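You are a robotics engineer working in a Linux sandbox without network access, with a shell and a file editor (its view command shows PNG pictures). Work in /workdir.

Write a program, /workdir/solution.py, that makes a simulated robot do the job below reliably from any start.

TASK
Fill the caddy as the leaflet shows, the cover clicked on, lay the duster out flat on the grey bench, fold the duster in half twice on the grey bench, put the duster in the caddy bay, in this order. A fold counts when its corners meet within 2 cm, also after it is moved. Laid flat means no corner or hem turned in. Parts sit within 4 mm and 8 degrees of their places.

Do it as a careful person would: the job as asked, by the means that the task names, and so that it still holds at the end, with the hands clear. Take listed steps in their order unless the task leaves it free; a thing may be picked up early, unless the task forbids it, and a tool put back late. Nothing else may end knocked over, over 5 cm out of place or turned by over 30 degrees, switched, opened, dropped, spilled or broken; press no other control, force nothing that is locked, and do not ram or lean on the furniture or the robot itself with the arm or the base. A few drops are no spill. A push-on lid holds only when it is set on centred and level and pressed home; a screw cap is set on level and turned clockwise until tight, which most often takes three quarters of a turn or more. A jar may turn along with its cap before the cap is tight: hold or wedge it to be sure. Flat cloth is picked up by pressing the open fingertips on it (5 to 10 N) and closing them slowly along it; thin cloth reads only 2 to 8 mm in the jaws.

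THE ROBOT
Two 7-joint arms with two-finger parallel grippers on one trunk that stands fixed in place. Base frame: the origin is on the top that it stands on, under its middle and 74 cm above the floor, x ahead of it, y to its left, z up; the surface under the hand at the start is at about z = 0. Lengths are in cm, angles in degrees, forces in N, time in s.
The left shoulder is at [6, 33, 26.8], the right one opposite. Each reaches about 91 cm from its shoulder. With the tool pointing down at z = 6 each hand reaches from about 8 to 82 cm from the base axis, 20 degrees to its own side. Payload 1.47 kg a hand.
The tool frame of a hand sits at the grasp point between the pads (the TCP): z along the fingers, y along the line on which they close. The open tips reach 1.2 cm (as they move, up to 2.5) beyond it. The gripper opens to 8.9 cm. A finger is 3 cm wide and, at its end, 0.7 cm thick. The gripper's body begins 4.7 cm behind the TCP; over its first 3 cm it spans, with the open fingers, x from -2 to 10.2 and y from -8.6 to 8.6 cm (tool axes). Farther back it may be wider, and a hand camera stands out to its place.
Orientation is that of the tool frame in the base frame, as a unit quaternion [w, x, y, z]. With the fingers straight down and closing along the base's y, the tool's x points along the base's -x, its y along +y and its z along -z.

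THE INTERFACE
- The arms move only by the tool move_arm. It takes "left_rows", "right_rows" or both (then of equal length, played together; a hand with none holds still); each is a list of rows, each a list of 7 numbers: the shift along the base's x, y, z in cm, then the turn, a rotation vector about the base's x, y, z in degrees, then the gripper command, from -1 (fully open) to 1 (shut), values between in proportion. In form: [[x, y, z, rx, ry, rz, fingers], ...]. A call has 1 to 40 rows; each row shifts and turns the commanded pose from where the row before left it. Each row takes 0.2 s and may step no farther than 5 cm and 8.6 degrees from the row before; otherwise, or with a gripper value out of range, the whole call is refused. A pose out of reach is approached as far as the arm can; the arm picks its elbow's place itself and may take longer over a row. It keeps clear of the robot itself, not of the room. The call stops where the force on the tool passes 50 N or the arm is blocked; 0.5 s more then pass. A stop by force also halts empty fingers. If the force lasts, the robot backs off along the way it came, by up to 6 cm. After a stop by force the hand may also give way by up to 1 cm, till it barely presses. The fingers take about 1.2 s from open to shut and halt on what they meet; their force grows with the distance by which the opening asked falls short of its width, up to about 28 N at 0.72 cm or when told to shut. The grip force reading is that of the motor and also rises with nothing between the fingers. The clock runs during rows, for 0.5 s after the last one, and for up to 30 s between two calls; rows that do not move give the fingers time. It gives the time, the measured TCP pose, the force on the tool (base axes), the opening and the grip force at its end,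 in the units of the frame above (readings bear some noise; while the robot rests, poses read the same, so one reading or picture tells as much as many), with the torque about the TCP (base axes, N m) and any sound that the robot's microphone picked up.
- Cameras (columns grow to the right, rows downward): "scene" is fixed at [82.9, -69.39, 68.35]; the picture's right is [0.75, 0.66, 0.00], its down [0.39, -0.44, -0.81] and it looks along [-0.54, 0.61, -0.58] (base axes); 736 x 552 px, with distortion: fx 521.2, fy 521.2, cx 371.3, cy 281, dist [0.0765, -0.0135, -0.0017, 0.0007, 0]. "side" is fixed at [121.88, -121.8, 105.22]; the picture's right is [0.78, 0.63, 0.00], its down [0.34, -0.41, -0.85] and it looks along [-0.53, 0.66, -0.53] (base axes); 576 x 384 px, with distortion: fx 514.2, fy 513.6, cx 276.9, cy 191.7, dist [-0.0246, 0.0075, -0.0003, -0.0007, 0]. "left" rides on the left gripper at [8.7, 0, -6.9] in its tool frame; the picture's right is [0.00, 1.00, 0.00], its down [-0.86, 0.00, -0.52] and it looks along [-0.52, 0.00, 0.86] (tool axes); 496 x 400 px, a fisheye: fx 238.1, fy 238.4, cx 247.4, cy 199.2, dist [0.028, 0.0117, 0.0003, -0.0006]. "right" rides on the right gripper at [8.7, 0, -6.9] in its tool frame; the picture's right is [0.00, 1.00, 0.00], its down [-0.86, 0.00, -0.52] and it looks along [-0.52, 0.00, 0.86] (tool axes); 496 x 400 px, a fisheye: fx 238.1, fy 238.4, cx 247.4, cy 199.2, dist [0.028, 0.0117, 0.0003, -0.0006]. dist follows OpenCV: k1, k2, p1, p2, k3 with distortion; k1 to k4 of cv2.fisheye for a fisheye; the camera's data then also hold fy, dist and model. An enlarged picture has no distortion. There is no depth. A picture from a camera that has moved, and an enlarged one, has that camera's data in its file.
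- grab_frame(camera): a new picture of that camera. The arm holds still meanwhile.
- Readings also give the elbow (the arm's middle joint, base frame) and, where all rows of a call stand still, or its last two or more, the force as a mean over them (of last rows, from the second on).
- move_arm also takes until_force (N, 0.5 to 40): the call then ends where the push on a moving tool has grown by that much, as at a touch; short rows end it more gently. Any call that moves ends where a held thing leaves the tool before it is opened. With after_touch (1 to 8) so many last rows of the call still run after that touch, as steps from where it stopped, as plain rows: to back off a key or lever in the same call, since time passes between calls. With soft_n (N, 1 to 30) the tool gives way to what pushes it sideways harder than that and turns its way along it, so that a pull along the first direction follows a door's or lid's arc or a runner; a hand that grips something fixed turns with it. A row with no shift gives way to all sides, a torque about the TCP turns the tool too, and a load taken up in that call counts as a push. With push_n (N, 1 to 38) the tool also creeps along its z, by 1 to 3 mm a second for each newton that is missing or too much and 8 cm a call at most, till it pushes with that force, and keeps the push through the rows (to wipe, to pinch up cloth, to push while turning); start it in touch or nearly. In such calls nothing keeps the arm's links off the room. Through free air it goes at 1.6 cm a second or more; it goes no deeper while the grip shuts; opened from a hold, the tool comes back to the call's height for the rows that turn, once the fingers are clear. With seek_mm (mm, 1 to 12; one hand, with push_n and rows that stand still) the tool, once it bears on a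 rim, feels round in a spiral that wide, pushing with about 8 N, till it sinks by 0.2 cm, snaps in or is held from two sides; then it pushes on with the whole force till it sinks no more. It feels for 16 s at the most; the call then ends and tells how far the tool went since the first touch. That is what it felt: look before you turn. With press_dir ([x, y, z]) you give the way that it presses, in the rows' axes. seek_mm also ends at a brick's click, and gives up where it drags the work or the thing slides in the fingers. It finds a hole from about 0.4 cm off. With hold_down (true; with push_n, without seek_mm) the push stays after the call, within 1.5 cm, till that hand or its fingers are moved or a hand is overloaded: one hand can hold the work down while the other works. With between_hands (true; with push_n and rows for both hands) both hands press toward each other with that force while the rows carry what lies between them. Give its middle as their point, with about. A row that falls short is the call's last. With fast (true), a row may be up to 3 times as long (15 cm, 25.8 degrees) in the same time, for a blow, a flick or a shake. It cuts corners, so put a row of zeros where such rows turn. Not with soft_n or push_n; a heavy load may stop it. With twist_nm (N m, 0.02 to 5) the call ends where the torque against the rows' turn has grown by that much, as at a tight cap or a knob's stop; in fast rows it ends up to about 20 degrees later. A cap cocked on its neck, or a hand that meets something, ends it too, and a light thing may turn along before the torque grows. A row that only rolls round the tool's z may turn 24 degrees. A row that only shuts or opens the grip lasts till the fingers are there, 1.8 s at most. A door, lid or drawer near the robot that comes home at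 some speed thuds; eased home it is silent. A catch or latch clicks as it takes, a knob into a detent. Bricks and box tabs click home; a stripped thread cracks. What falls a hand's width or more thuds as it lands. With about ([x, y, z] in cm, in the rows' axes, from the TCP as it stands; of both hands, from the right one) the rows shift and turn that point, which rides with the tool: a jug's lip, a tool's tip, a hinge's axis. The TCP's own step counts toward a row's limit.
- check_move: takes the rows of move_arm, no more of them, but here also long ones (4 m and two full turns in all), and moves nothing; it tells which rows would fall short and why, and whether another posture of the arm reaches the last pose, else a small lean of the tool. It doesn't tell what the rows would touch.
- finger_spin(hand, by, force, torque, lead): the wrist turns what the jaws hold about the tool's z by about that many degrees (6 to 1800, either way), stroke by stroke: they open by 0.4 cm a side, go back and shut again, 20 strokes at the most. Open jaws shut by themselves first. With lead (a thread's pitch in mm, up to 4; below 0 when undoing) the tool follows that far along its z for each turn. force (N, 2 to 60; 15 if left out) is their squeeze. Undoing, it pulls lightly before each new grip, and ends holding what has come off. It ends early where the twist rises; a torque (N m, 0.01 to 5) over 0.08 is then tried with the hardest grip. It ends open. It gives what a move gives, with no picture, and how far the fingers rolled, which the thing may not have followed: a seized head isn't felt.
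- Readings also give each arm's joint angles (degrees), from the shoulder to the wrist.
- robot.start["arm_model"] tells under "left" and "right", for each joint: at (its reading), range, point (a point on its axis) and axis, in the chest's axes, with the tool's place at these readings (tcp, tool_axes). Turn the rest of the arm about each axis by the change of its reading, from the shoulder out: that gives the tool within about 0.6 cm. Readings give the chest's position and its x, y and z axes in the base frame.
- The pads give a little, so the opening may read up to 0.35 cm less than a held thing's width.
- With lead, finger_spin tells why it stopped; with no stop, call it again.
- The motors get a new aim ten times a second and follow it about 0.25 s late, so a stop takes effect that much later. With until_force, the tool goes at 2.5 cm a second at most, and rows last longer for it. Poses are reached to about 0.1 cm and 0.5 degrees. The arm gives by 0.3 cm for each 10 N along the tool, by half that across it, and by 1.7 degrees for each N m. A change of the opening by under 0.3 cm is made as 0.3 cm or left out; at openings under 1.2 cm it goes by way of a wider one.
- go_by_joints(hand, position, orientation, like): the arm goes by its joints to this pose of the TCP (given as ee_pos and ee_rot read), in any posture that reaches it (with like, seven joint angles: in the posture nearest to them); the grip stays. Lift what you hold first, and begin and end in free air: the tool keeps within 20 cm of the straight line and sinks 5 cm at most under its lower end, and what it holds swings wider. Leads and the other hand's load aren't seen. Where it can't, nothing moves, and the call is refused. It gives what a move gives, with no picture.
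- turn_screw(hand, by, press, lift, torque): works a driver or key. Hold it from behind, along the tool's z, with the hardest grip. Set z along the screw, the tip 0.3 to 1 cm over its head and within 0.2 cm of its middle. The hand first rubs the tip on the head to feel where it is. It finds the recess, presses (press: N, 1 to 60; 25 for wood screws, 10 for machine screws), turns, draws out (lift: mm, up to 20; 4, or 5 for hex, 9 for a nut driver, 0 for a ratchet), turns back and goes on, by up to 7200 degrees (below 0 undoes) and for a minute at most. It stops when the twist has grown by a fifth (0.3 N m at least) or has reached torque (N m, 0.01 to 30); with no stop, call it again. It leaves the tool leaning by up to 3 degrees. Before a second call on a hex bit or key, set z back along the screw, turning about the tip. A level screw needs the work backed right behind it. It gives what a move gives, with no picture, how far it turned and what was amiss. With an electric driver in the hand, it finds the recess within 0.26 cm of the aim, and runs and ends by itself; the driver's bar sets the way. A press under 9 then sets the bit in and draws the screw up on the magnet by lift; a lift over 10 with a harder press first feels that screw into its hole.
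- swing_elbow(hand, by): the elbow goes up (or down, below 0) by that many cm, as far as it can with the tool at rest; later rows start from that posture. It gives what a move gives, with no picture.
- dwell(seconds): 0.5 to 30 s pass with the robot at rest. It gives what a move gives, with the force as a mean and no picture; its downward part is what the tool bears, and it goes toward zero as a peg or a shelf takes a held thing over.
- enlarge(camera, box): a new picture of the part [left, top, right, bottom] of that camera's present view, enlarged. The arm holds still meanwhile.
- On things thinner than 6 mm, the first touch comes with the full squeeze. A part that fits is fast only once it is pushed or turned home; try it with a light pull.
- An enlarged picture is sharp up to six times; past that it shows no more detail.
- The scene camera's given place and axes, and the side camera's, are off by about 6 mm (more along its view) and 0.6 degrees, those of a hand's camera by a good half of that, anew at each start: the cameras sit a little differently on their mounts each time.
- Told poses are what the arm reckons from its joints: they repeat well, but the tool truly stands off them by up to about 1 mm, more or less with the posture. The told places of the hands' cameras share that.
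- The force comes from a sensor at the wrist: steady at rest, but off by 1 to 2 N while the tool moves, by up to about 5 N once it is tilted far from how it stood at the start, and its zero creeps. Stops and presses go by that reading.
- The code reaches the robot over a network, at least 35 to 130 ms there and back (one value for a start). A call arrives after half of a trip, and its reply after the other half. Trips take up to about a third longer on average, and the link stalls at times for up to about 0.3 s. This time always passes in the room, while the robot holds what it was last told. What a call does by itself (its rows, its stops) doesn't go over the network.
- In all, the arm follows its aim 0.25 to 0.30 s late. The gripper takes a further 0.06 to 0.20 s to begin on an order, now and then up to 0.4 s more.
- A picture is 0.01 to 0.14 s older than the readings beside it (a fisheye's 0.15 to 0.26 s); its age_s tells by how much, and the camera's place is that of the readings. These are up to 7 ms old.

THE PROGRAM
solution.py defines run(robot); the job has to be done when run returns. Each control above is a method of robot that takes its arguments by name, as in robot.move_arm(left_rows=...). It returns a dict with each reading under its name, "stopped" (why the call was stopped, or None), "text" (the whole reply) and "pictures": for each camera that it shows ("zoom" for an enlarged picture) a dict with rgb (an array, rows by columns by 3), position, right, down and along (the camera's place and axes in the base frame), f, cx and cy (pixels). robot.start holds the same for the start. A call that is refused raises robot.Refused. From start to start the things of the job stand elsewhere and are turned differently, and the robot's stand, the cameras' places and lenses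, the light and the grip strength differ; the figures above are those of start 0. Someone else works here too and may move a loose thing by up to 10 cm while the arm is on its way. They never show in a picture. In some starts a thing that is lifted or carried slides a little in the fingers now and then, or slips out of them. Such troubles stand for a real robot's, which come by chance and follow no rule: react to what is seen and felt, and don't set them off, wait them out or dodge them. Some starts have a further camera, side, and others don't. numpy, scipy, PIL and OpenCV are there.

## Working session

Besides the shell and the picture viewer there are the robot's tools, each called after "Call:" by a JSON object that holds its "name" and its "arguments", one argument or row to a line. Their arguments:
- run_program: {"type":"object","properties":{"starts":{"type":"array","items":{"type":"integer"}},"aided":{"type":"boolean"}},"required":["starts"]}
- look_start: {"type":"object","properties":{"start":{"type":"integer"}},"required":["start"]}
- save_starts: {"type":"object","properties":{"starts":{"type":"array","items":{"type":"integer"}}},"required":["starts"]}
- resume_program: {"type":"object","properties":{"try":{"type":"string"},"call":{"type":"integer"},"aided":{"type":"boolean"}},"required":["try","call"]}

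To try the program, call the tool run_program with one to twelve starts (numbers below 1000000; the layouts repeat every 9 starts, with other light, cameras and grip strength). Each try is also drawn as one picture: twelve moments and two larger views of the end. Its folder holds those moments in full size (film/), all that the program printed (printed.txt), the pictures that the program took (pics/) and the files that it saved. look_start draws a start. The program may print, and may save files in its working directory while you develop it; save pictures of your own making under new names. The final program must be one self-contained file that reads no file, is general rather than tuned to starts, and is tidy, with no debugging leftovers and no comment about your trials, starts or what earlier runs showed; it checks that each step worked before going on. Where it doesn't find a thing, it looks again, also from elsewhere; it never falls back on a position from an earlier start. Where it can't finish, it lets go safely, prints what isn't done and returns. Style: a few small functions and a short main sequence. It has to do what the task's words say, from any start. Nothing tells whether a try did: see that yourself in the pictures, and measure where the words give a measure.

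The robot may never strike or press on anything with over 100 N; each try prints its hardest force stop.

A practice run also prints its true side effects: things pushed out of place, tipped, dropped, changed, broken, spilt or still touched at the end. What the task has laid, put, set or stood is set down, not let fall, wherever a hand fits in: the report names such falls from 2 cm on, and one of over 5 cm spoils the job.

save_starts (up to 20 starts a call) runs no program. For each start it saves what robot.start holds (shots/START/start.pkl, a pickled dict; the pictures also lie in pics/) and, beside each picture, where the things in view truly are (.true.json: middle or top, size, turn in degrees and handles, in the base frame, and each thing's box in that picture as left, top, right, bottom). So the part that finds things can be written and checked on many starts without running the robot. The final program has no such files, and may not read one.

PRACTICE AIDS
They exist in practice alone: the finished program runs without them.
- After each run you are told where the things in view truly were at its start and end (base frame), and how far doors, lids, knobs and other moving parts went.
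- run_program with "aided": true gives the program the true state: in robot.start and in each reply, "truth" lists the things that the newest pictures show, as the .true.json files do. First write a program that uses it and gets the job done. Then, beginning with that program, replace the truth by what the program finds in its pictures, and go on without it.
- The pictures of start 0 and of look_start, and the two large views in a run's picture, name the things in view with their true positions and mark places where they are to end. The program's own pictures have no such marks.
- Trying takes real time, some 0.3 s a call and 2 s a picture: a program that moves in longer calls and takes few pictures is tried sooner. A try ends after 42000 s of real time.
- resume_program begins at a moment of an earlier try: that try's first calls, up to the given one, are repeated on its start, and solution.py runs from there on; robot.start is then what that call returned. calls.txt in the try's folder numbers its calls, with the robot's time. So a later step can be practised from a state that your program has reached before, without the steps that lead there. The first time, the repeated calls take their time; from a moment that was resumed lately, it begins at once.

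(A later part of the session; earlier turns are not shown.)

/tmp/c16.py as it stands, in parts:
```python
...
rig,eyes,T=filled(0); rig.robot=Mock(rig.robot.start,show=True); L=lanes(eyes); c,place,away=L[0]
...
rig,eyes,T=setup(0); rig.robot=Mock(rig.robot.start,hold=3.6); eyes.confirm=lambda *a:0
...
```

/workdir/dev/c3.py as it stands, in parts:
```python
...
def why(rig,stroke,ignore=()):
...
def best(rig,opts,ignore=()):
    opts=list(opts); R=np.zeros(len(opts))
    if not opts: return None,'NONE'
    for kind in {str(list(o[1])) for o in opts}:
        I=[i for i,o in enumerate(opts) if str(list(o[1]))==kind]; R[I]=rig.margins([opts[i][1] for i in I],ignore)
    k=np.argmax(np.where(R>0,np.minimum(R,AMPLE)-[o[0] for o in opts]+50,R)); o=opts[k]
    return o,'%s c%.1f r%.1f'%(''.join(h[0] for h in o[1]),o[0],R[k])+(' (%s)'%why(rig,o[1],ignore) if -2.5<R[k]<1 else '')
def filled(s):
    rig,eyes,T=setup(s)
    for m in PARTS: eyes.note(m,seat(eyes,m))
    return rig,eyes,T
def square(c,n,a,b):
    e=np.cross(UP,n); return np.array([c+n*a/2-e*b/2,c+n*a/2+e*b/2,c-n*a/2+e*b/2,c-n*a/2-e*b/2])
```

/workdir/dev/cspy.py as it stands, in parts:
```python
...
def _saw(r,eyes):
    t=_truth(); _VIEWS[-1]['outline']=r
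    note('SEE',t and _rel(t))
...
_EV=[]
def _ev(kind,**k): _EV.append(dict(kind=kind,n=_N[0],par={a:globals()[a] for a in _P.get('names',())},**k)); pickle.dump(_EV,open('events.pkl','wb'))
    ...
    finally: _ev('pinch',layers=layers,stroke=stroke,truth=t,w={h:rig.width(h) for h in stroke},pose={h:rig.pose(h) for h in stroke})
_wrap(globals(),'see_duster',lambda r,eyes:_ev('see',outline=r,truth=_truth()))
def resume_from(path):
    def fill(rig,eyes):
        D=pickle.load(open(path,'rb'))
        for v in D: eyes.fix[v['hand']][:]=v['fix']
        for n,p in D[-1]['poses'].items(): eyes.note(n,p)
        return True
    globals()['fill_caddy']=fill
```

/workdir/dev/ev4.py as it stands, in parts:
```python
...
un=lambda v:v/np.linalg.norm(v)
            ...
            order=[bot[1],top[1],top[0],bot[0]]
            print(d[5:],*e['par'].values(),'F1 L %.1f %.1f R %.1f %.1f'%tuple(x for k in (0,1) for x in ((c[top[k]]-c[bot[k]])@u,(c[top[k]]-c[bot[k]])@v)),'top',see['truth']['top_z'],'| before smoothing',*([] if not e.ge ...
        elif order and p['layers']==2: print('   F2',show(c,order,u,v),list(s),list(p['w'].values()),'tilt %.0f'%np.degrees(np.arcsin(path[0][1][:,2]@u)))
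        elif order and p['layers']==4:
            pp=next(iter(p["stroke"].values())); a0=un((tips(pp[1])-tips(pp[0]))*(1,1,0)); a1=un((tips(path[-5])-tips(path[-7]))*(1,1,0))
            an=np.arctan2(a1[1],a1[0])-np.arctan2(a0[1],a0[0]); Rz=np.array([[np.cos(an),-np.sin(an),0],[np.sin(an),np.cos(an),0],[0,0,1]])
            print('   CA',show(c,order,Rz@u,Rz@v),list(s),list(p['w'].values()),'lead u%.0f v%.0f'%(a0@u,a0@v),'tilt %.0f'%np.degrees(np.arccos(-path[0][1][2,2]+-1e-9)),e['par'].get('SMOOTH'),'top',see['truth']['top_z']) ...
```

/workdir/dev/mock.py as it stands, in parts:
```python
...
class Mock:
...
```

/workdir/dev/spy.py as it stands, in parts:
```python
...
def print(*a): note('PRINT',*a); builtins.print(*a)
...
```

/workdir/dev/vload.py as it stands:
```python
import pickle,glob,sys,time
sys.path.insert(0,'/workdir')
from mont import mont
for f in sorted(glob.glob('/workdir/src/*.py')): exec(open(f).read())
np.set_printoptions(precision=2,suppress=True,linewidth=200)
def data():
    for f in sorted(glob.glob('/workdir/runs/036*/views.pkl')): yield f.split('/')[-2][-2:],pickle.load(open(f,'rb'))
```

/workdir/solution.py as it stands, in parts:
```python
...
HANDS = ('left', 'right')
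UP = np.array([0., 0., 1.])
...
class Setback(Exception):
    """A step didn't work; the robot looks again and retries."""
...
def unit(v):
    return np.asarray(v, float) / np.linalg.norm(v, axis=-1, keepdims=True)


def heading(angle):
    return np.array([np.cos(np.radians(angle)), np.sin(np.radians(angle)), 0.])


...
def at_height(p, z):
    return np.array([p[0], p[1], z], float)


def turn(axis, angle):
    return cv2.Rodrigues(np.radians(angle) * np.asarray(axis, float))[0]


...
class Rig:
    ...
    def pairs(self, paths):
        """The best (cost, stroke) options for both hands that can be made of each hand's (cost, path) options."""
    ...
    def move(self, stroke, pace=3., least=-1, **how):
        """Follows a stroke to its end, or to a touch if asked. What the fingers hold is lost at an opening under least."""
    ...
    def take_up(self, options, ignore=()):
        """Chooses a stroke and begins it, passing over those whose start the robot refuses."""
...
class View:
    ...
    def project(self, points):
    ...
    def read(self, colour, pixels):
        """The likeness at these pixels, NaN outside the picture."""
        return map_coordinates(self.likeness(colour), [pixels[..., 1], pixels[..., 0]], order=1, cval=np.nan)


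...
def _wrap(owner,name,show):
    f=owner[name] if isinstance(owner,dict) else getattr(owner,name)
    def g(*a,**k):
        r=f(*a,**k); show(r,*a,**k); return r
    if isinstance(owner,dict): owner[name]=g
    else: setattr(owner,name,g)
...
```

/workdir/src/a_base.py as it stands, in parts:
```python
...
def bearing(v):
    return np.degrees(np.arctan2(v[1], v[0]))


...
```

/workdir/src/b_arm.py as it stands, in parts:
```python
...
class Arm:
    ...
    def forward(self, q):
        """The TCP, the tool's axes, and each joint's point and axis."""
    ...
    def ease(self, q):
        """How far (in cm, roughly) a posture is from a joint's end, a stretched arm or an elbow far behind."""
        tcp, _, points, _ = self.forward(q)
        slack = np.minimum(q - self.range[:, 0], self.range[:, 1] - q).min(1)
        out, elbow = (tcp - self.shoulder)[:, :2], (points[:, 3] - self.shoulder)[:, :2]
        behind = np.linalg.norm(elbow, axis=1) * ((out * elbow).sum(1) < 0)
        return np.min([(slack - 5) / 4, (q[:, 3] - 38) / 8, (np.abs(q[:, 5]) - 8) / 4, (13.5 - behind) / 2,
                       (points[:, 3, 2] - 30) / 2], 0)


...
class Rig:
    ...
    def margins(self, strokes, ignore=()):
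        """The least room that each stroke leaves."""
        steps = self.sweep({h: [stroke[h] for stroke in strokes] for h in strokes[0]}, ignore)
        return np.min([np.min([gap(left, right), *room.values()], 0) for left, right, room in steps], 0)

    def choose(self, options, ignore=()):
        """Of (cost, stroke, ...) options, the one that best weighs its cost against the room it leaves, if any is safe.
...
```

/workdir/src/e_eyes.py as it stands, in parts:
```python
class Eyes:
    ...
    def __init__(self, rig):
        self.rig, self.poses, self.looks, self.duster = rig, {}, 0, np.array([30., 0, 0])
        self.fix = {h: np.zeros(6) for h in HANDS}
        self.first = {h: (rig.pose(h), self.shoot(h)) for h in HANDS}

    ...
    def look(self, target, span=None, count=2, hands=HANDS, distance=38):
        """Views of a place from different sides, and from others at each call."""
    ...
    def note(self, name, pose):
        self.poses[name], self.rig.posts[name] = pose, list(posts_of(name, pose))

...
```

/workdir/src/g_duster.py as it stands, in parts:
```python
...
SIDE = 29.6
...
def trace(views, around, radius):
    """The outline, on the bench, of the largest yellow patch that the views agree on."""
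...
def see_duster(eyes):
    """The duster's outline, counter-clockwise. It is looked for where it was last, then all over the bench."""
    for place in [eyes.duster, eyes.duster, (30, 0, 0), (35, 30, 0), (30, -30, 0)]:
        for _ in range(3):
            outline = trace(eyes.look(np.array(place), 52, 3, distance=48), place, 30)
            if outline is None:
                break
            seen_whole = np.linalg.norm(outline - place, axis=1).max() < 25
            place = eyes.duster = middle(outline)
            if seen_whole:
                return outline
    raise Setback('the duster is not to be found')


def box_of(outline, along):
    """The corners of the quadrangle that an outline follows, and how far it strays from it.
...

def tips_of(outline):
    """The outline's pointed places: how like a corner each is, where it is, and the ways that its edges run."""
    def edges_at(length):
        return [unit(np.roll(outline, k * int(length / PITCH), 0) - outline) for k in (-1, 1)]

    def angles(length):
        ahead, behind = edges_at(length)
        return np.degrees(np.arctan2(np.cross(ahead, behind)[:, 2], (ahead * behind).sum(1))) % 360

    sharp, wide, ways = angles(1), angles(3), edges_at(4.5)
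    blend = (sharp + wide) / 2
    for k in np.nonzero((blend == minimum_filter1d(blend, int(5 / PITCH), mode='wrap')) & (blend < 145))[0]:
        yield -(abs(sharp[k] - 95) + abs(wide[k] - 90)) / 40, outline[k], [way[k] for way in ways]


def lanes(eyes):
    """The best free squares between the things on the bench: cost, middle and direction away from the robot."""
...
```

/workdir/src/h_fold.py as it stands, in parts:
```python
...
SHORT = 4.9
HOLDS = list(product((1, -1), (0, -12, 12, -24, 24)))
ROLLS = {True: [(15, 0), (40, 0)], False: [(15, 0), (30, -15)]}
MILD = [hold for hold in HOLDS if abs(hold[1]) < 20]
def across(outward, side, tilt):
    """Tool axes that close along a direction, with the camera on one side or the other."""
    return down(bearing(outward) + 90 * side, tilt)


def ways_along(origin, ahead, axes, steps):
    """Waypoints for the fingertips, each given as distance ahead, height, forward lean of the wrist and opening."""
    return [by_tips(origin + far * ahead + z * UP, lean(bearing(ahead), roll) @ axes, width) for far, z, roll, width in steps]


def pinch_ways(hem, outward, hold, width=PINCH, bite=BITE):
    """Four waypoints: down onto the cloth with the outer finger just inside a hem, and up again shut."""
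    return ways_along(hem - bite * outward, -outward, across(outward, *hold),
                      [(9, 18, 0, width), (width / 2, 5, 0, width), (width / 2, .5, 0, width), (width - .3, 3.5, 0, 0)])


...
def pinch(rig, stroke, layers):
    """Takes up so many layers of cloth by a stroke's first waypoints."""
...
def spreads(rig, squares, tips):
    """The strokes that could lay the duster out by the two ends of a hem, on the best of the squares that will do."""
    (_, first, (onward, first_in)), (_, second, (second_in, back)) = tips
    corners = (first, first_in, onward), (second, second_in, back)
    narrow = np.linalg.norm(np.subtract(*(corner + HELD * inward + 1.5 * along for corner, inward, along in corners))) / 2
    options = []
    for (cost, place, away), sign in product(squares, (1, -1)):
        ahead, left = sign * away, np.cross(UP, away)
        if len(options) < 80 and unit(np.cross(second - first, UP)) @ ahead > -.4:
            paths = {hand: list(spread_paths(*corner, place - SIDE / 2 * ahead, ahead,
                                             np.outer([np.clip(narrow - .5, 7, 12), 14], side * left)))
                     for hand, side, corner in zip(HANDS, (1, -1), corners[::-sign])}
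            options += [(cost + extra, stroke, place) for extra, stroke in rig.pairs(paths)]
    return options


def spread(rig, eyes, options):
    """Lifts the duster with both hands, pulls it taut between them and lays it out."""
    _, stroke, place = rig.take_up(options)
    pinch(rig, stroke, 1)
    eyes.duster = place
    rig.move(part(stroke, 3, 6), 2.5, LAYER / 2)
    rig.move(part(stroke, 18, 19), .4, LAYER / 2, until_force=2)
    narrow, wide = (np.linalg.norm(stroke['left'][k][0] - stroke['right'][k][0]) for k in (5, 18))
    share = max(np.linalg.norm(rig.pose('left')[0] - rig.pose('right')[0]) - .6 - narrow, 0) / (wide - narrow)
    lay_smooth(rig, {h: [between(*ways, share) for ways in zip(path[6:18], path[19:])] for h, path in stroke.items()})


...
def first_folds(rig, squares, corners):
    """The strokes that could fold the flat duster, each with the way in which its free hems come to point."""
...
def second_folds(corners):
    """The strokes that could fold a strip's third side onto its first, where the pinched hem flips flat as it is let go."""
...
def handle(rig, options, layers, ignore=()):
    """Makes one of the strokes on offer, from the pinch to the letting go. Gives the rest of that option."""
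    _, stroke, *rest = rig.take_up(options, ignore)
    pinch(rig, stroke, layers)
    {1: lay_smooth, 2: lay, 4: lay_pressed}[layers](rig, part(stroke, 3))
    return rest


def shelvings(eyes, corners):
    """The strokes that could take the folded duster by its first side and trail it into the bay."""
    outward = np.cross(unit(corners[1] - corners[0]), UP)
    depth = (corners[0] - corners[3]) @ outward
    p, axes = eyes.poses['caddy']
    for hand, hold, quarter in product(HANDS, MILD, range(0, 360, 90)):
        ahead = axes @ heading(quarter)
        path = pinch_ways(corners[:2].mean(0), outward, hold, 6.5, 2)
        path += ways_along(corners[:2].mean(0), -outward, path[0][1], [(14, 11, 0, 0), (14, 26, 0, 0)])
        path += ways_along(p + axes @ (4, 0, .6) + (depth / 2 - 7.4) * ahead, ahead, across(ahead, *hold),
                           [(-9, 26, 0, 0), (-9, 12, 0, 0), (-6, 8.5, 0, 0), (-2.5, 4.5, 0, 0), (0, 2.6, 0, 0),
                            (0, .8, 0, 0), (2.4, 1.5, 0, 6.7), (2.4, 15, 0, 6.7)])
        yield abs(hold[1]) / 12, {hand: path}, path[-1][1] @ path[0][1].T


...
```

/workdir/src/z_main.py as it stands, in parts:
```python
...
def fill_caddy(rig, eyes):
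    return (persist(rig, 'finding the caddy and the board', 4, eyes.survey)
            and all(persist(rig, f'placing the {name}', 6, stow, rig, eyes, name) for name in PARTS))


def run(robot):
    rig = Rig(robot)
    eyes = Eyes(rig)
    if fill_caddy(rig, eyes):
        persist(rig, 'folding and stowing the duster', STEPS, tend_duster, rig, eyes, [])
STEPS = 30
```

View /tmp/m.png

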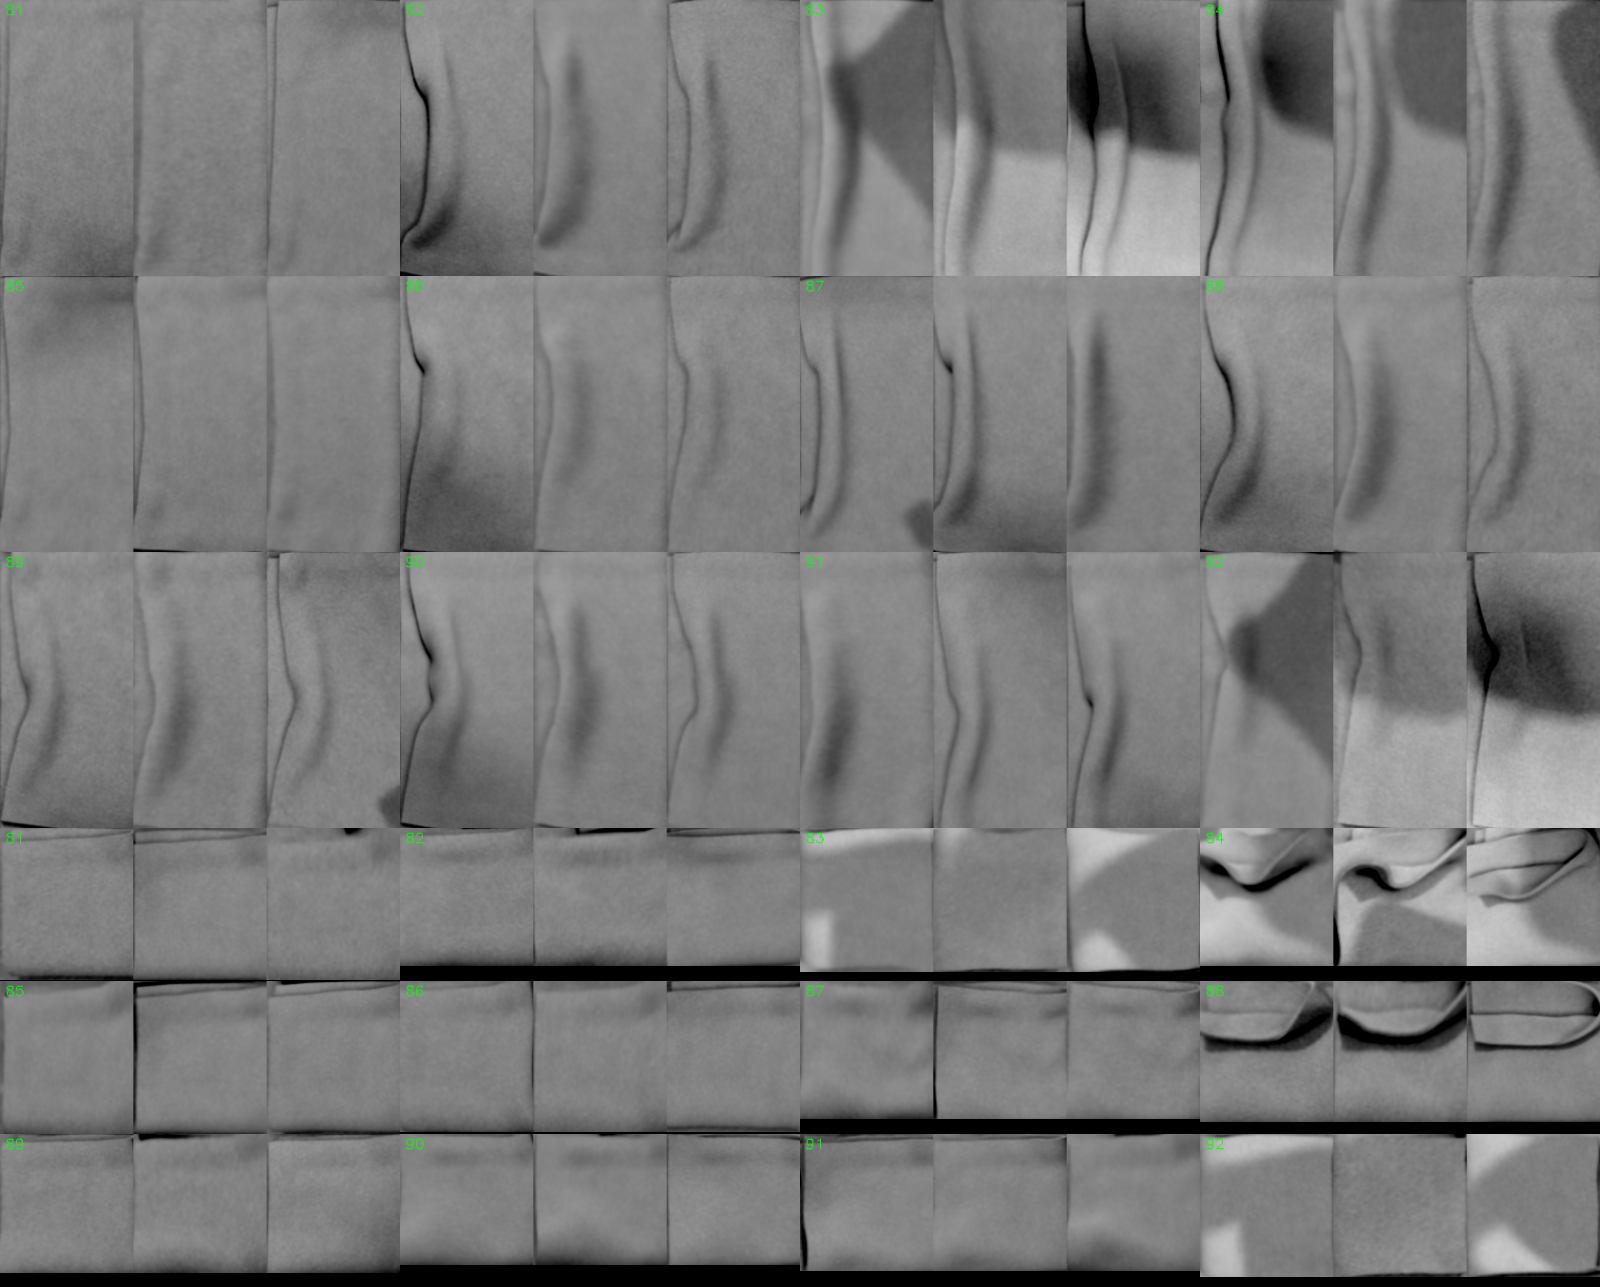

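```bash
cd /workdir && python3 - <<'E'
p='src/g_duster.py'; s=open(p).read()
s=s.replace('''    """The duster's outline, counter-clockwise. It is looked for where it was last, then all over the bench."""''','''    """The duster's outline, counter-clockwise, and the views. It is looked for where it was last, then all over."""''')
s=s.replace('''            outline = trace(eyes.look(np.array(place), 52, 3, distance=48), place, 30)
''','''            views = eyes.look(np.array(place), 52, 3, distance=48)
            outline = trace(views, place, 30)
''').replace('''                return outline
''','''                return outline, views
''')
s=s.replace('''def tips_of(outline):''','''def creasing(views, corners):
    """How strongly dark lines, as of a hem that is turned back, show on top of the twice folded duster."""
    shares = np.linspace(0, 1, 150)[:, None]
    grid = np.linspace(corners[0] + shares * (corners[1] - corners[0]), corners[3] + shares * (corners[2] - corners[3]), 150)
    strengths = []
    for view in views:
        columns, rows = view.project(grid + 2.5 * UP).T
        shade = map_coordinates(np.log(view.rgb[..., :2].sum(2)), [rows, columns], order=1, mode='nearest')
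        strengths.append(np.percentile((gaussian_filter(shade, 3.5) - gaussian_filter(shade, 1))[25:-25, 25:-25], 99.5))
    return np.median(strengths)


def tips_of(outline):''')
open(p,'w').write(s)
p='src/e_eyes.py'; s=open(p).read()
s=s.replace('''        self.rig, self.poses, self.looks, self.duster = rig, {}, 0, np.array([30., 0, 0])
''','''        self.rig, self.poses, self.looks = rig, {}, 0
        self.duster, self.trailed = np.array([30., 0, 0]), np.zeros(3)
''')
open(p,'w').write(s)
p='src/h_fold.py'; s=open(p).read()
s=s.replace("options += [(cost + extra, stroke, place) for extra, stroke in rig.pairs(paths)]","options += [(cost + extra, stroke, place, ahead) for extra, stroke in rig.pairs(paths)]")
s=s.replace('''    _, stroke, place = rig.take_up(options)
    pinch(rig, stroke, 1)
    eyes.duster = place
''','''    _, stroke, place, ahead = rig.take_up(options)
    pinch(rig, stroke, 1)
    eyes.duster, eyes.trailed = place, ahead
''')
s=s[:s.index('def shelvings')]+'''def sweeps(corners):
    """The strokes that could brush a turned-back hem out toward the first side."""
    ahead = np.cross(unit(corners[1] - corners[0]), UP)
    for hand, hold in product(HANDS, MILD):
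        steps = [(-9, 18, 0, 1.5), (-9, 3.3, 0, 1.5), (-4, 2.8, 0, 1.5), (2.5, 2.8, 0, 1.5), (2.5, 15, 0, 1.5)]
        yield abs(hold[1]) / 12, {hand: ways_along(.4 * corners[0] + .6 * corners[1], ahead, across(ahead, *hold), steps)}


def shelvings(eyes, corners):
    """The strokes that could take the folded duster near its first corner and trail it over the bay's rim, with their turn."""
    along = unit(corners[1] - corners[0])
    hem, outward = corners[0] + 4.2 * along, np.cross(along, UP)
    p, axes = eyes.poses['caddy']
    for hand, hold, quarter in product(HANDS, MILD, (90, 180, 270)):
        ahead = axes @ heading(quarter)
        path = pinch_ways(hem, outward, hold, 8.5, 1.3)
        path += ways_along(hem, -outward, path[0][1], [(13, 11, 0, 0), (13, 26, 0, 0)])
        path += ways_along(p + axes @ (BAY + turn(UP, quarter) @ (-.6, -3.1, 0)), ahead, across(ahead, *hold),
                           [(-13, 26, 0, 0), (-13, 11, 0, 0), (-7.5, 7, 0, 0), (-2, 5.2, 0, 0), (.8, 4.4, 0, 0), (0, 3, 0, 0),
                            (0, .8, 0, 0), (3.4, 1.5, 0, 8.7), (3.4, 15, 0, 8.7)])
        yield abs(hold[1]) / 12, {hand: path}, path[-1][1] @ path[0][1].T


def hem_ends(eyes, outline):
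    """Pairs of the outline's pointed places, counter-clockwise, those likeliest to be the two ends of a hem first.

    The hem that trailed in the last laying is the one to trust.
    """
    tips, rated = list(tips_of(outline)), []
    for i, j in permutations(range(len(tips)), 2):
        (one, here, _), (other, there, _) = tips[i], tips[j]
        length = np.linalg.norm(there - here)
        straight = np.linalg.norm(np.linspace(here, there, 20)[:, None] - outline, axis=2).min(1).max() < 2
        passed = sum(max(0, 1 + tip[0] / 1.5) for tip in (tips * 2)[i + 1:j + len(tips) * (j < i)])
        if 14 < length < SIDE + 2:
            rated.append((one + other - 3 * passed + 2 * (straight and length > SIDE - 3) - (here + there) @ eyes.trailed / 20
                          + eyes.rig.chance.random() * eyes.rig.whim / 4, (tips[i], tips[j])))
    return [pair for _, pair in sorted(rated, key=lambda entry: -entry[0])]


def open_out(rig, eyes, outline):
    squares = lanes(eyes)
    for tips in hem_ends(eyes, outline):
        options = spreads(rig, squares, tips)
        if options:
            return spread(rig, eyes, options)
    raise Setback('no corners of the duster are in reach')


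def tend_duster(rig, eyes, folds):
    """Looks at the duster and takes it one step further; folds lists the directions of those made so far."""
    outline, views = see_duster(eyes)
    corners, stray = box_of(outline, folds[0] if folds else heading(0))
    sides, slack = SIZES[len(folds)]
    stray = max(stray, *np.abs(np.linalg.norm(corners - np.roll(corners, -1, 0), axis=1) - sides * 2))
    creased = len(folds) == 2 and creasing(views, corners) > .08
    p, axes = eyes.poses['caddy']
    if stray > slack or creased and rig.whim > 1:
        folds.clear()
        open_out(rig, eyes, outline)
    elif not folds:
        folds += handle(rig, first_folds(rig, lanes(eyes), corners), 1)
    elif len(folds) == 1:
        handle(rig, second_folds(np.roll(corners, 1, 0)), 2)
        folds.append(np.cross(folds[0], UP))
    elif creased:
        rig.move(rig.take_up(sweeps(np.roll(corners, 1, 0)), ['caddy'])[1], 1.5)
        raise Setback('a hem was turned back')
    elif np.abs((outline - p) @ axes - BAY).max() > 9.7:
        spin, = handle(rig, shelvings(eyes, corners), 4, ['caddy'])
        eyes.duster, folds[0] = at_height(p + axes @ BAY, 0), spin @ folds[0]
    else:
        return True
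    return False
'''
s=s.replace("HOLDS = list(","BAY = np.array([4, 0, .6])\n# The duster's sides after no, one and two folds, and how far its outline may stray from them.\nSIZES = [((SIDE, SIDE), 1), ((30, 14.7), 2), ((14.8, 14.8), 2.3)]\nHOLDS = list(")
open(p,'w').write(s)
p='src/z_main.py'; s=open(p).read()
s=s.replace("{name}', 6,","{name}', 8,").replace("STEPS = 30\n","").replace("STEPS, tend","20, tend")
open(p,'w').write(s)
p='dev/cspy.py'; s=open(p).read()
s=s.replace("_VIEWS[-1]['outline']=r","_VIEWS[-1]['outline']=r[0]").replace("_ev('see',outline=r,","_ev('see',outline=r[0],")
s=s.replace("def resume_from","""_wrap(globals(),'creasing',lambda r,*a:note('CREASE %.3f'%r))
_wrap(globals(),'handle',lambda r,*a:_ev('lay',stroke=[e for e in _EV if e['kind']=='pinch'][-1]['stroke']))
def resume_from""")
open(p,'w').write(s)
p='dev/ev4.py'; s=open(p).read()
s=s.replace("a1=un((tips(path[-5])-tips(path[-7]))*(1,1,0))","a1=un((tips(path[-2])-tips(path[-3]))*(1,1,0))").replace(",e['par'].get('SMOOTH')","").replace("'| before smoothing',","")
open(p,'w').write(s)
E
cat > dev/s8.py <<'E'

# ---- study: one more carry from the bay
_tend=tend_duster; _S=dict(c=0)
def tend_duster(rig,eyes,folds):
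    if not _tend(rig,eyes,folds): return False
    _S['c']+=1
    if _S['c']==2: return True
    corners,_=box_of(_EV[-1]['outline'],folds[0]); note('AGAIN')
    folds[0]=handle(rig,shelvings(eyes,corners),4,['caddy'])[0]@folds[0]
    return False
E
./build.sh; python3 -m pyflakes solution.py 2>/dev/null; cat /tmp/c16.py | head -40; cat dev/c3.py | head -40
```

```text
exec(open('/workdir/dev/mock.py').read())
rig,eyes,T=filled(0); rig.robot=Mock(rig.robot.start,show=True); L=lanes(eyes); c,place,away=L[0]
sq=square(place,away,SIDE,SIDE)
tips=[(0,sq[k],(unit(sq[(k+1)%4]-sq[k]),unit(sq[k-1]-sq[k]))) for k in (0,1)]
spread(rig,eyes,spreads(rig,L,tips)); print('spread')
print(handle(rig,first_folds(rig,L,sq),1))
rig.robot.hold=.9; print(handle(rig,second_folds(np.roll(square(place+5.5*away,away,15,SIDE),1,0)),2))
rig.robot.hold=1.85; print(handle(rig,shelvings(eyes,np.roll(square(place+5.5*away+7*np.cross(away,UP),away,15,15),2,0)),4,['caddy']))
rig,eyes,T=setup(0); rig.robot=Mock(rig.robot.start,hold=3.6); eyes.confirm=lambda *a:0
transfer(rig,eyes,'bottle'); print(rig.pose('right')[0])
__name__='x'
exec(open('/workdir/dev/pl.py').read())
def why(rig,stroke,ignore=()):
    # per-constraint least margin and the waypoint where it binds
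    out={}
    def put(k,v,i):
        v=float(np.min(v))
        if k not in out or v<out[k][0]: out[k]=(v,i)
    q={h:rig.posture(h,p[0]) for h,p in stroke.items()}
    balls={h:rig.arms[h].balls(rig.posture(h,rig.rest[h]),OPEN) for h in HANDS if h not in stroke}
    for k in range(len(next(iter(stroke.values())))):
        legs={h:tuple((w[0][None],w[1][None],w[2]) for w in (p[max(k-1,0)],p[k])) for h,p in stroke.items()}
        count=max(steps_needed(*l,5,20) for l in legs.values())
        for share in np.arange(1,count+1)/count:
            for h,leg in legs.items():
                a=rig.arms[h]; p,A,w=between(*leg,share); q[h],miss=a.reach(q[h],p,A); balls[h]=c,r=a.balls(q[h],w); Q=q[h]
                tcp,_,pts,_=a.forward(Q); o,e=(tcp-a.shoulder)[:,:2],(pts[:,3]-a.shoulder)[:,:2]
                sl=np.minimum(Q-a.range[:,0],a.range[:,1]-Q)[0]
                put(h[0]+'j%d'%(sl.argmin()+1),(sl.min()-5)/4,k); put(h[0]+'str',(Q[:,3]-38)/8,k); put(h[0]+'wr',(abs(Q[:,5])-8)/4,k)
                put(h[0]+'beh',(13.5-np.linalg.norm(e,axis=1)*((o*e).sum(1)<0))/2,k); put(h[0]+'elz',(pts[:,3,2]-30)/2,k)
                put(h[0]+'miss',np.where(miss>.3,-miss,9),k); put(h[0]+'own',gap((c[:,:15],r[:15]),(c[:,-6:],r[-6:])),k)
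                for n,g in {**rig.posts,'mast':MAST}.items():
                    if n not in ignore and g: put(h[0]+n[:4],post_gap(balls[h],g)-.3,k)
                put(h[0]+'low',2*((c[...,2]-r)[:,4:-3].min(1)-1),k)
            put('arms',gap(balls['left'],balls['right']),k)
    return ' '.join('%s %.1f@%d'%(k,*v) for k,v in sorted(out.items(),key=lambda x:x[1])[:3])
def best(rig,opts,ignore=()):
    opts=list(opts); R=np.zeros(len(opts))
    if not opts: return None,'NONE'
    for kind in {str(list(o[1])) for o in opts}:
        I=[i for i,o in enumerate(opts) if str(list(o[1]))==kind]; R[I]=rig.margins([opts[i][1] for i in I],ignore)
    k=np.argmax(np.where(R>0,np.minimum(R,AMPLE)-[o[0] for o in opts]+50,R)); o=opts[k]
    return o,'%s c%.1f r%.1f'%(''.join(h[0] for h in o[1]),o[0],R[k])+(' (%s)'%why(rig,o[1],ignore) if -2.5<R[k]<1 else '')
def filled(s):
    rig,eyes,T=setup(s)
    for m in PARTS: eyes.note(m,seat(eyes,m))
    return rig,eyes,T
def square(c,n,a,b):
    e=np.cross(UP,n); return np.array([c+n*a/2-e*b/2,c+n*a/2+e*b/2,c-n*a/2+e*b/2,c-n*a/2-e*b/2])
```

```bash
cd /workdir && cat > /tmp/c17.py <<'E'
exec(open('/workdir/dev/mock.py').read())
import pickle,glob,time
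for d in sorted(glob.glob('/workdir/runs/050_*'))[:9]:
    s=int(d[-2:])%9; rig,eyes,T=filled(s); rig.robot=Mock(rig.robot.start); L=lanes(eyes)
    E=pickle.load(open(d+'/events.pkl','rb')); o=[e for e in E if e['kind']=='see'][0]['outline']; t0=time.time()
    for tips in hem_ends(eyes,o):
        op=spreads(rig,L,tips)
        if op: break
    b=rig.choose(op); print(s,'spread',len(op),'%.1f'%b[0],rig.margins([b[1]]),'start apart %.0f'%np.linalg.norm(b[1]['left'][0][0]-b[1]['right'][0][0]),'%.0fs'%(time.time()-t0),end=' | ')
    spread(rig,eyes,op)
    c,place,away=L[0]; sq=square(place,away,SIDE,SIDE); away,=handle(rig,first_folds(rig,L,sq),1)
    tw=square(place+5.5*away+7*np.cross(away,UP),away,15,15)
    print('shelve',best(rig,shelvings(eyes,tw),['caddy'])[1],'sweep',best(rig,sweeps(np.roll(tw,1,0)))[1])
    rig.robot.hold=1.85; handle(rig,shelvings(eyes,tw),4,['caddy'])
E
python3 /tmp/c17.py
```

```text
Traceback (most recent call last):
  File "/tmp/c17.py", line 6, in <module>
    for tips in hem_ends(eyes,o):
                ~~~~~~~~^^^^^^^^
  File "<string>", line 226, in hem_ends
AttributeError: 'Eyes' object has no attribute 'trailed'
```

```bash
cd /workdir && grep -n "Eyes" dev/pl.py | head -3; sed -i 's/rig.robot=Mock(rig.robot.start); L=/eyes.trailed=np.zeros(3); rig.robot=Mock(rig.robot.start); L=/' /tmp/c17.py; python3 /tmp/c17.py
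```

```text
7:    rig=Rig(R); eyes=Eyes.__new__(Eyes); eyes.rig=rig; eyes.poses={}
0 spread 58 4.9 [1.34] start apart 24 10s | shelve l c0.0 r0.6 (lbeh 0.6@14 lj4 3.3@13 lwr 3.9@13) sweep l c0.0 r5.4
1 spread 82 6.1 [0.58] start apart 26 8s | shelve l c0.0 r0.8 (lbeh 0.8@14 lj4 3.2@13 lwr 3.9@13) sweep l c0.0 r6.6
2 spread 2 11.4 [0.] start apart 24 19s | shelve l c1.0 r1.6 sweep l c0.0 r1.8
3 spread 1 11.8 [0.04] start apart 24 17s | shelve l c0.0 r2.1 sweep l c0.0 r4.5
4 spread 80 5.8 [0.51] start apart 26 6s | shelve l c0.0 r0.6 (lbeh 0.6@14 lj4 3.3@13 lwr 3.9@13) sweep l c0.0 r5.7
5 spread 107 5.6 [0.83] start apart 26 8s | shelve l c0.0 r0.6 (lbeh 0.6@14 lj4 3.3@13 lwr 3.9@13) sweep l c0.0 r5.4
6 spread 80 5.4 [0.71] start apart 27 5s | shelve l c0.0 r0.6 (lbeh 0.6@14 lj4 3.3@13 lwr 3.9@13) sweep l c0.0 r5.4
7 spread 90 5.9 [0.97] start apart 26 8s | shelve l c0.0 r0.7 (lbeh 0.7@14 lj4 3.3@13 lwr 3.9@13) sweep l c0.0 r5.7
8 spread 80 6.1 [1.13] start apart 27 5s | shelve l c0.0 r-0.5 (lbeh -0.4@14 loran 3.2@13 lcove 5.3@13) sweep l c0.0 r4.2Traceback (most recent call last):
  File "/tmp/c17.py", line 14, in <module>
    rig.robot.hold=1.85; handle(rig,shelvings(eyes,tw),4,['caddy'])
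                         ~~~~~~^^^^^^^^^^^^^^^^^^^^^^^^^^^^^^^^^^^^
  File "<string>", line 185, in handle
  File "<string>", line 272, in take_up
x.Setback: no safe way for the arms
```

```bash
cd /workdir && cat > /tmp/c18.py <<'E'
exec(open('/workdir/dev/mock.py').read())
for s in (8,0,2):
    rig,eyes,T=filled(s); L=lanes(eyes); c,place,away=L[0]
    tw=square(place+5.5*away+7*np.cross(away,UP),away,15,15); O=list(shelvings(eyes,tw)); print(s,place,bearing(away),eyes.poses['caddy'][0])
    for k,o in enumerate(O):
        if 'left' in o[1] and (s==8 or rig.margins([o[1]],['caddy'])>0): print('  ',MILD[k//3%6],(90,180,270)[k%3],why(rig,o[1],['caddy']))
E
python3 /tmp/c18.py
```

```text
8 [34. 10.  0.] -7.500000000000006 [37.6 45.   0. ]
   (1, 0) 90 lj7 -27.8@14 lbeh -0.4@14 lwr 5.7@13
   (1, 0) 180 lbeh -6.1@14 lj7 -3.8@6 loran 0.5@13
   (1, 0) 270 lbeh -7.2@7 loran -1.9@12 lblac 1.2@12
   (1, -12) 90 lj7 -24.6@14 lbeh -2.9@6 lelz 5.1@12
   (1, -12) 180 lbeh -8.1@12 lj7 -2.6@6 lelz -0.3@12
   (1, -12) 270 lbeh -7.4@7 lblac -0.8@12 loran -0.5@12
   (1, 12) 90 lj7 -29.8@7 lbeh -1.6@14 lmiss -1.5@14
   (1, 12) 180 lj7 -5.9@6 lbeh -2.2@14 loran -0.4@13
   (1, 12) 270 lbeh -6.5@7 loran 0.3@12 lwr 3.6@2
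   (-1, 0) 90 lbeh -0.4@14 loran 3.2@13 lcove 5.3@13
   (-1, 0) 180 lbeh -6.1@14 loran 0.5@13 lbott 2.2@13
   (-1, 0) 270 lbeh -7.2@7 loran 2.1@12 lj4 2.5@7
   (-1, -12) 90 lbeh -1.6@14 lmiss -1.5@14 loran 1.4@12
   (-1, -12) 180 lbeh -2.2@14 loran -0.4@13 lbott 3.5@13
   (-1, -12) 270 lbeh -6.5@7 lwr 3.6@2 lj4 3.8@7
   (-1, 12) 90 lbeh -2.9@6 lelz 5.1@12 loran 5.5@13
   (-1, 12) 180 lbeh -8.1@12 lelz -0.3@12 lbott 1.2@13
   (-1, 12) 270 lbeh -7.4@7 loran -0.6@12 lj4 1.3@7
0 [36.  0.  0.] -1.4033418597069752e-14 [37.6 35.   0. ]
   (1, 0) 90 lbeh 0.6@14 lj4 3.3@13 lwr 3.9@13
   (1, -12) 90 lbeh 0.9@14 lj4 4.3@13 lstr 5.4@5
   (1, 12) 90 lbeh 1.0@14 lj4 3.1@13 lwr 3.9@13
2 [31.  9.  0.] -59.99999999999999 [58.4 26.5  0. ]
   (1, 12) 270 loran 0.3@12 lbeh 1.6@6 lj7 3.7@8
   (-1, 0) 180 loran 0.5@13 lbeh 1.7@6 lbott 2.2@13
   (-1, 0) 270 lbeh 0.6@6 loran 2.1@12 lwr 4.3@2
   (-1, -12) 90 loran 1.4@12 lstr 1.9@6 lbeh 2.3@5
   (-1, -12) 270 lbeh 1.6@6 loran 4.7@12 lwr 5.2@2
```

```bash
cd /workdir && python3 - <<'E'
p='src/b_arm.py'; s=open(p).read()
s=s.replace('''        tcp, _, points, _ = self.forward(q)
        slack = np.minimum(q - self.range[:, 0], self.range[:, 1] - q).min(1)
        out, elbow = (tcp - self.shoulder)[:, :2], (points[:, 3] - self.shoulder)[:, :2]
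        behind = np.linalg.norm(elbow, axis=1) * ((out * elbow).sum(1) < 0)
        return np.min([(slack - 5) / 4, (q[:, 3] - 38) / 8, (np.abs(q[:, 5]) - 8) / 4, (13.5 - behind) / 2,
                       (points[:, 3, 2] - 30) / 2], 0)
''','''        elbow = self.forward(q)[2][:, 3]
        slack = np.minimum(q - self.range[:, 0], self.range[:, 1] - q).min(1)
        behind = np.max([(elbow - self.shoulder) @ heading(np.copysign(way, self.shoulder[1])) for way in (130, 155, 180)], 0)
        return np.min([(slack - 5) / 4, (q[:, 3] - 38) / 8, (np.abs(q[:, 5]) - 8) / 4, (13.5 - behind) / 2,
                       (elbow[:, 2] - 30) / 2], 0)
''')
open(p,'w').write(s)
p='dev/c3.py'; s=open(p).read()
s=s.replace("(13.5-np.linalg.norm(e,axis=1)*((o*e).sum(1)<0))/2","(13.5-np.max([e@heading(np.copysign(y,a.shoulder[1]))[:2] for y in (130,155,180)]))/2")
open(p,'w').write(s)
p='src/h_fold.py'; s=open(p).read()
s=s.replace('''    """Pairs of the outline's pointed places, counter-clockwise, those likeliest to be the two ends of a hem first.

    The hem that trailed in the last laying is the one to trust.
    """''','''    """Pairs of the outline's pointed places, counter-clockwise, with the doubt that they are the two ends of a hem.

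    The hem that trailed in the last laying is the one to trust.
    """''')
s=s.replace('''            rated.append((one + other - 3 * passed + 2 * (straight and length > SIDE - 3) - (here + there) @ eyes.trailed / 20
                          + eyes.rig.chance.random() * eyes.rig.whim / 4, (tips[i], tips[j])))
    return [pair for _, pair in sorted(rated, key=lambda entry: -entry[0])]
''','''            rated.append((3 * passed - one - other - 2 * (straight and length > SIDE - 3) + (here + there) @ eyes.trailed / 20
                          + eyes.rig.chance.random() * eyes.rig.whim / 4, (tips[i], tips[j])))
    return sorted(rated, key=lambda entry: entry[0])
''')
s=s.replace('''    squares = lanes(eyes)
    for tips in hem_ends(eyes, outline):
        options = spreads(rig, squares, tips)
        if options:
            return spread(rig, eyes, options)
    raise Setback('no corners of the duster are in reach')
''','''    squares, options = lanes(eyes), []
    for doubt, tips in hem_ends(eyes, outline):
        if all(cost > 3 * doubt + 4 for cost, *_ in options):
            options += [(cost + 3 * doubt, *rest) for cost, *rest in spreads(rig, squares, tips)]
    spread(rig, eyes, options)
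''')
open(p,'w').write(s)
E
python3 /tmp/c18.py; cat > /tmp/c17.py <<'E'
exec(open('/workdir/dev/mock.py').read())
import pickle,glob,time
_sp=spreads
def spreads(rig,sq,tips):
    o=_sp(rig,sq,tips); b=rig.choose(o); print('   ',[int(np.linalg.norm(C-t[1],axis=1).argmin()) for t in tips],['%.1f'%np.linalg.norm(C-t[1],axis=1).min() for t in tips],len(o),b and '%.1f %s'%(b[0],why(rig,b[1]))); return o
for d in sorted(glob.glob('/workdir/runs/050_*')):
    s=int(d[-2:])%9
    if s not in (0,2,3,8): continue
    rig,eyes,T=filled(s); eyes.trailed=np.zeros(3); rig.robot=Mock(rig.robot.start); L=lanes(eyes)
    E=pickle.load(open(d+'/events.pkl','rb')); e=[e for e in E if e['kind']=='see'][0]; o=e['outline']; C=np.array(e['truth']['own_corners'])*(1,1,0); t0=time.time()
    print(d[-2:],s,['%.1f'%x[0] for x in hem_ends(eyes,o)]); open_out(rig,eyes,o); print('   %.0fs'%(time.time()-t0))
E
python3 /tmp/c17.py
```

```text
8 [34. 10.  0.] -7.500000000000006 [37.6 45.   0. ]
   (1, 0) 90 lj7 -27.8@14 lbeh -0.3@14 lwr 5.7@13
   (1, 0) 180 lbeh -6.2@8 lj7 -3.8@6 loran 0.5@13
   (1, 0) 270 lbeh -7.1@7 loran -1.9@12 lblac 1.2@12
   (1, -12) 90 lj7 -24.6@14 lbeh -6.1@13 lelz 5.1@12
   (1, -12) 180 lbeh -8.1@12 lj7 -2.6@6 lelz -0.3@12
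   (1, -12) 270 lbeh -7.3@7 lblac -0.8@12 loran -0.5@12
   (1, 12) 90 lj7 -29.8@7 lbeh -1.5@14 lmiss -1.5@14
   (1, 12) 180 lj7 -5.9@6 lbeh -2.1@7 loran -0.4@13
   (1, 12) 270 lbeh -6.5@7 loran 0.3@12 lwr 3.6@2
   (-1, 0) 90 lbeh -0.3@14 loran 3.2@13 lcove 5.3@13
   (-1, 0) 180 lbeh -6.2@8 loran 0.5@13 lbott 2.2@13
   (-1, 0) 270 lbeh -7.1@7 loran 2.1@12 lj4 2.5@7
   (-1, -12) 90 lbeh -1.5@14 lmiss -1.5@14 loran 1.4@12
   (-1, -12) 180 lbeh -2.1@7 loran -0.4@13 lbott 3.5@13
   (-1, -12) 270 lbeh -6.5@7 lwr 3.6@2 lj4 3.8@7
   (-1, 12) 90 lbeh -6.1@13 lelz 5.1@12 loran 5.5@13
   (-1, 12) 180 lbeh -8.1@12 lelz -0.3@12 lbott 1.2@13
   (-1, 12) 270 lbeh -7.3@7 loran -0.6@12 lj4 1.3@7
0 [36.  0.  0.] -1.4033418597069752e-14 [37.6 35.   0. ]
   (1, 0) 90 lbeh 0.6@14 lj4 3.3@13 lwr 3.9@13
   (1, -12) 90 lbeh 0.9@14 lj4 4.3@13 lstr 5.4@5
   (1, 12) 90 lbeh 1.1@14 lj4 3.1@13 lwr 3.9@13
2 [31.  9.  0.] -59.99999999999999 [58.4 26.5  0. ]
   (1, 12) 270 loran 0.3@12 lbeh 1.6@6 lj7 3.7@8
   (-1, 0) 180 loran 0.5@13 lbeh 1.9@6 lbott 2.2@13
   (-1, 0) 270 lbeh 0.7@6 loran 2.1@12 lwr 4.3@2
   (-1, -12) 90 loran 1.4@12 lstr 1.9@6 lbeh 2.3@5
   (-1, -12) 270 lbeh 1.6@6 loran 4.7@12 lwr 5.2@2
   (-1, 12) 180 lbeh 0.5@6 lbott 1.2@13 lcove 1.4@13
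81 0 ['1.4', '1.6', '1.9', '3.5', '3.6', '3.8', '3.8', '4.0', '4.1', '4.2', '4.2', '4.7', '5.9', '6.2', '6.4', '6.5', '8.1', '10.7']
    [3, 2] ['0.3', '0.1'] 66 4.9 arms 1.3@5 lbott 1.7@28 lcove 1.8@28
   13s
83 2 ['1.2', '1.2', '2.1', '2.9', '3.4', '3.6', '3.7', '3.8', '4.3', '4.3', '4.9', '5.2', '5.2', '5.6', '5.9', '5.9', '6.0', '6.7', '7.0', '7.1', '7.3', '7.7', '9.1', '9.6', '10.0', '10.4']
    [3, 2] ['0.3', '0.3'] 0 None
    [2, 1] ['0.3', '0.3'] 2 11.4 rbeh 0.0@19 rwr 0.3@28 lcove 0.4@28
    [0, 2] ['0.5', '0.3'] 0 None
    [2, 0] ['0.3', '0.5'] 0 None
    [3, 2] ['0.3', '6.4'] 0 None
    [2, 0] ['7.1', '0.5'] 21 4.8 rj7 1.4@12 lblac 1.5@1 lcove 1.7@1
   53s
84 3 ['1.2', '1.5', '2.4', '3.1', '3.3', '3.6', '3.8', '4.1', '4.1', '4.2', '4.4', '5.1', '5.3', '5.5', '5.7', '5.7', '5.7', '5.9', '6.0', '6.1', '7.9', '8.0', '8.1', '9.0', '9.7', '9.9']
    [3, 2] ['0.4', '0.1'] 0 None
    [2, 1] ['0.1', '0.1'] 2 11.4 rbeh 0.0@19 rwr 0.3@28 lcove 0.4@28
    [0, 2] ['0.8', '0.1'] 0 None
    [1, 3] ['0.1', '0.4'] 0 None
    [3, 2] ['0.4', '5.7'] 0 None
    [2, 0] ['0.1', '0.8'] 0 None
    [2, 0] ['6.6', '0.8'] 0 None
   53s
89 8 ['1.3', '1.5', '1.5', '3.7', '3.7', '3.7', '3.7', '3.8', '4.0', '4.3', '4.5', '4.5', '5.7', '5.9', '6.8', '7.0', '8.2', '11.2']
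    [2, 1] ['0.4', '0.2'] 80 6.1 arms 1.1@16 lbeh 1.8@19 leras 2.5@24
    [3, 2] ['0.3', '0.4'] 26 6.4 lbeh 0.0@30 lcove 0.6@28 lbott 1.0@28
    [0, 2] ['0.7', '0.4'] 10 7.3 arms 0.3@5 lcove 0.6@28 lbott 1.0@28
   26s
90 0 ['0.8', '1.5', '1.6', '2.7', '3.1', '3.6', '3.7', '3.9', '3.9', '4.7', '4.8', '4.8', '4.9', '5.1', '6.1', '6.9', '8.2', '10.5']
    [2, 1] ['0.2', '0.2'] 87 5.7 arms 1.2@11 rbeh 1.7@19 leras 2.3@24
   11s
92 2 ['1.1', '1.4', '2.1', '2.6', '3.3', '3.3', '3.6', '4.0', '4.0', '4.3', '4.9', '4.9', '5.0', '5.0', '5.8', '5.9', '6.0', '6.4', '6.8', '7.0', '7.0', '7.1', '8.8', '8.9', '9.6', '9.9']
    [2, 1] ['0.2', '0.2'] 2 11.4 rbeh 0.0@19 rwr 0.3@28 lcove 0.4@28
    [3, 2] ['0.2', '0.2'] 0 None
    [0, 2] ['0.6', '0.2'] 0 None
    [2, 0] ['0.2', '0.6'] 0 None
    [3, 1] ['0.2', '0.2'] 0 None
    [3, 2] ['0.2', '6.9'] 0 None
   53s
```

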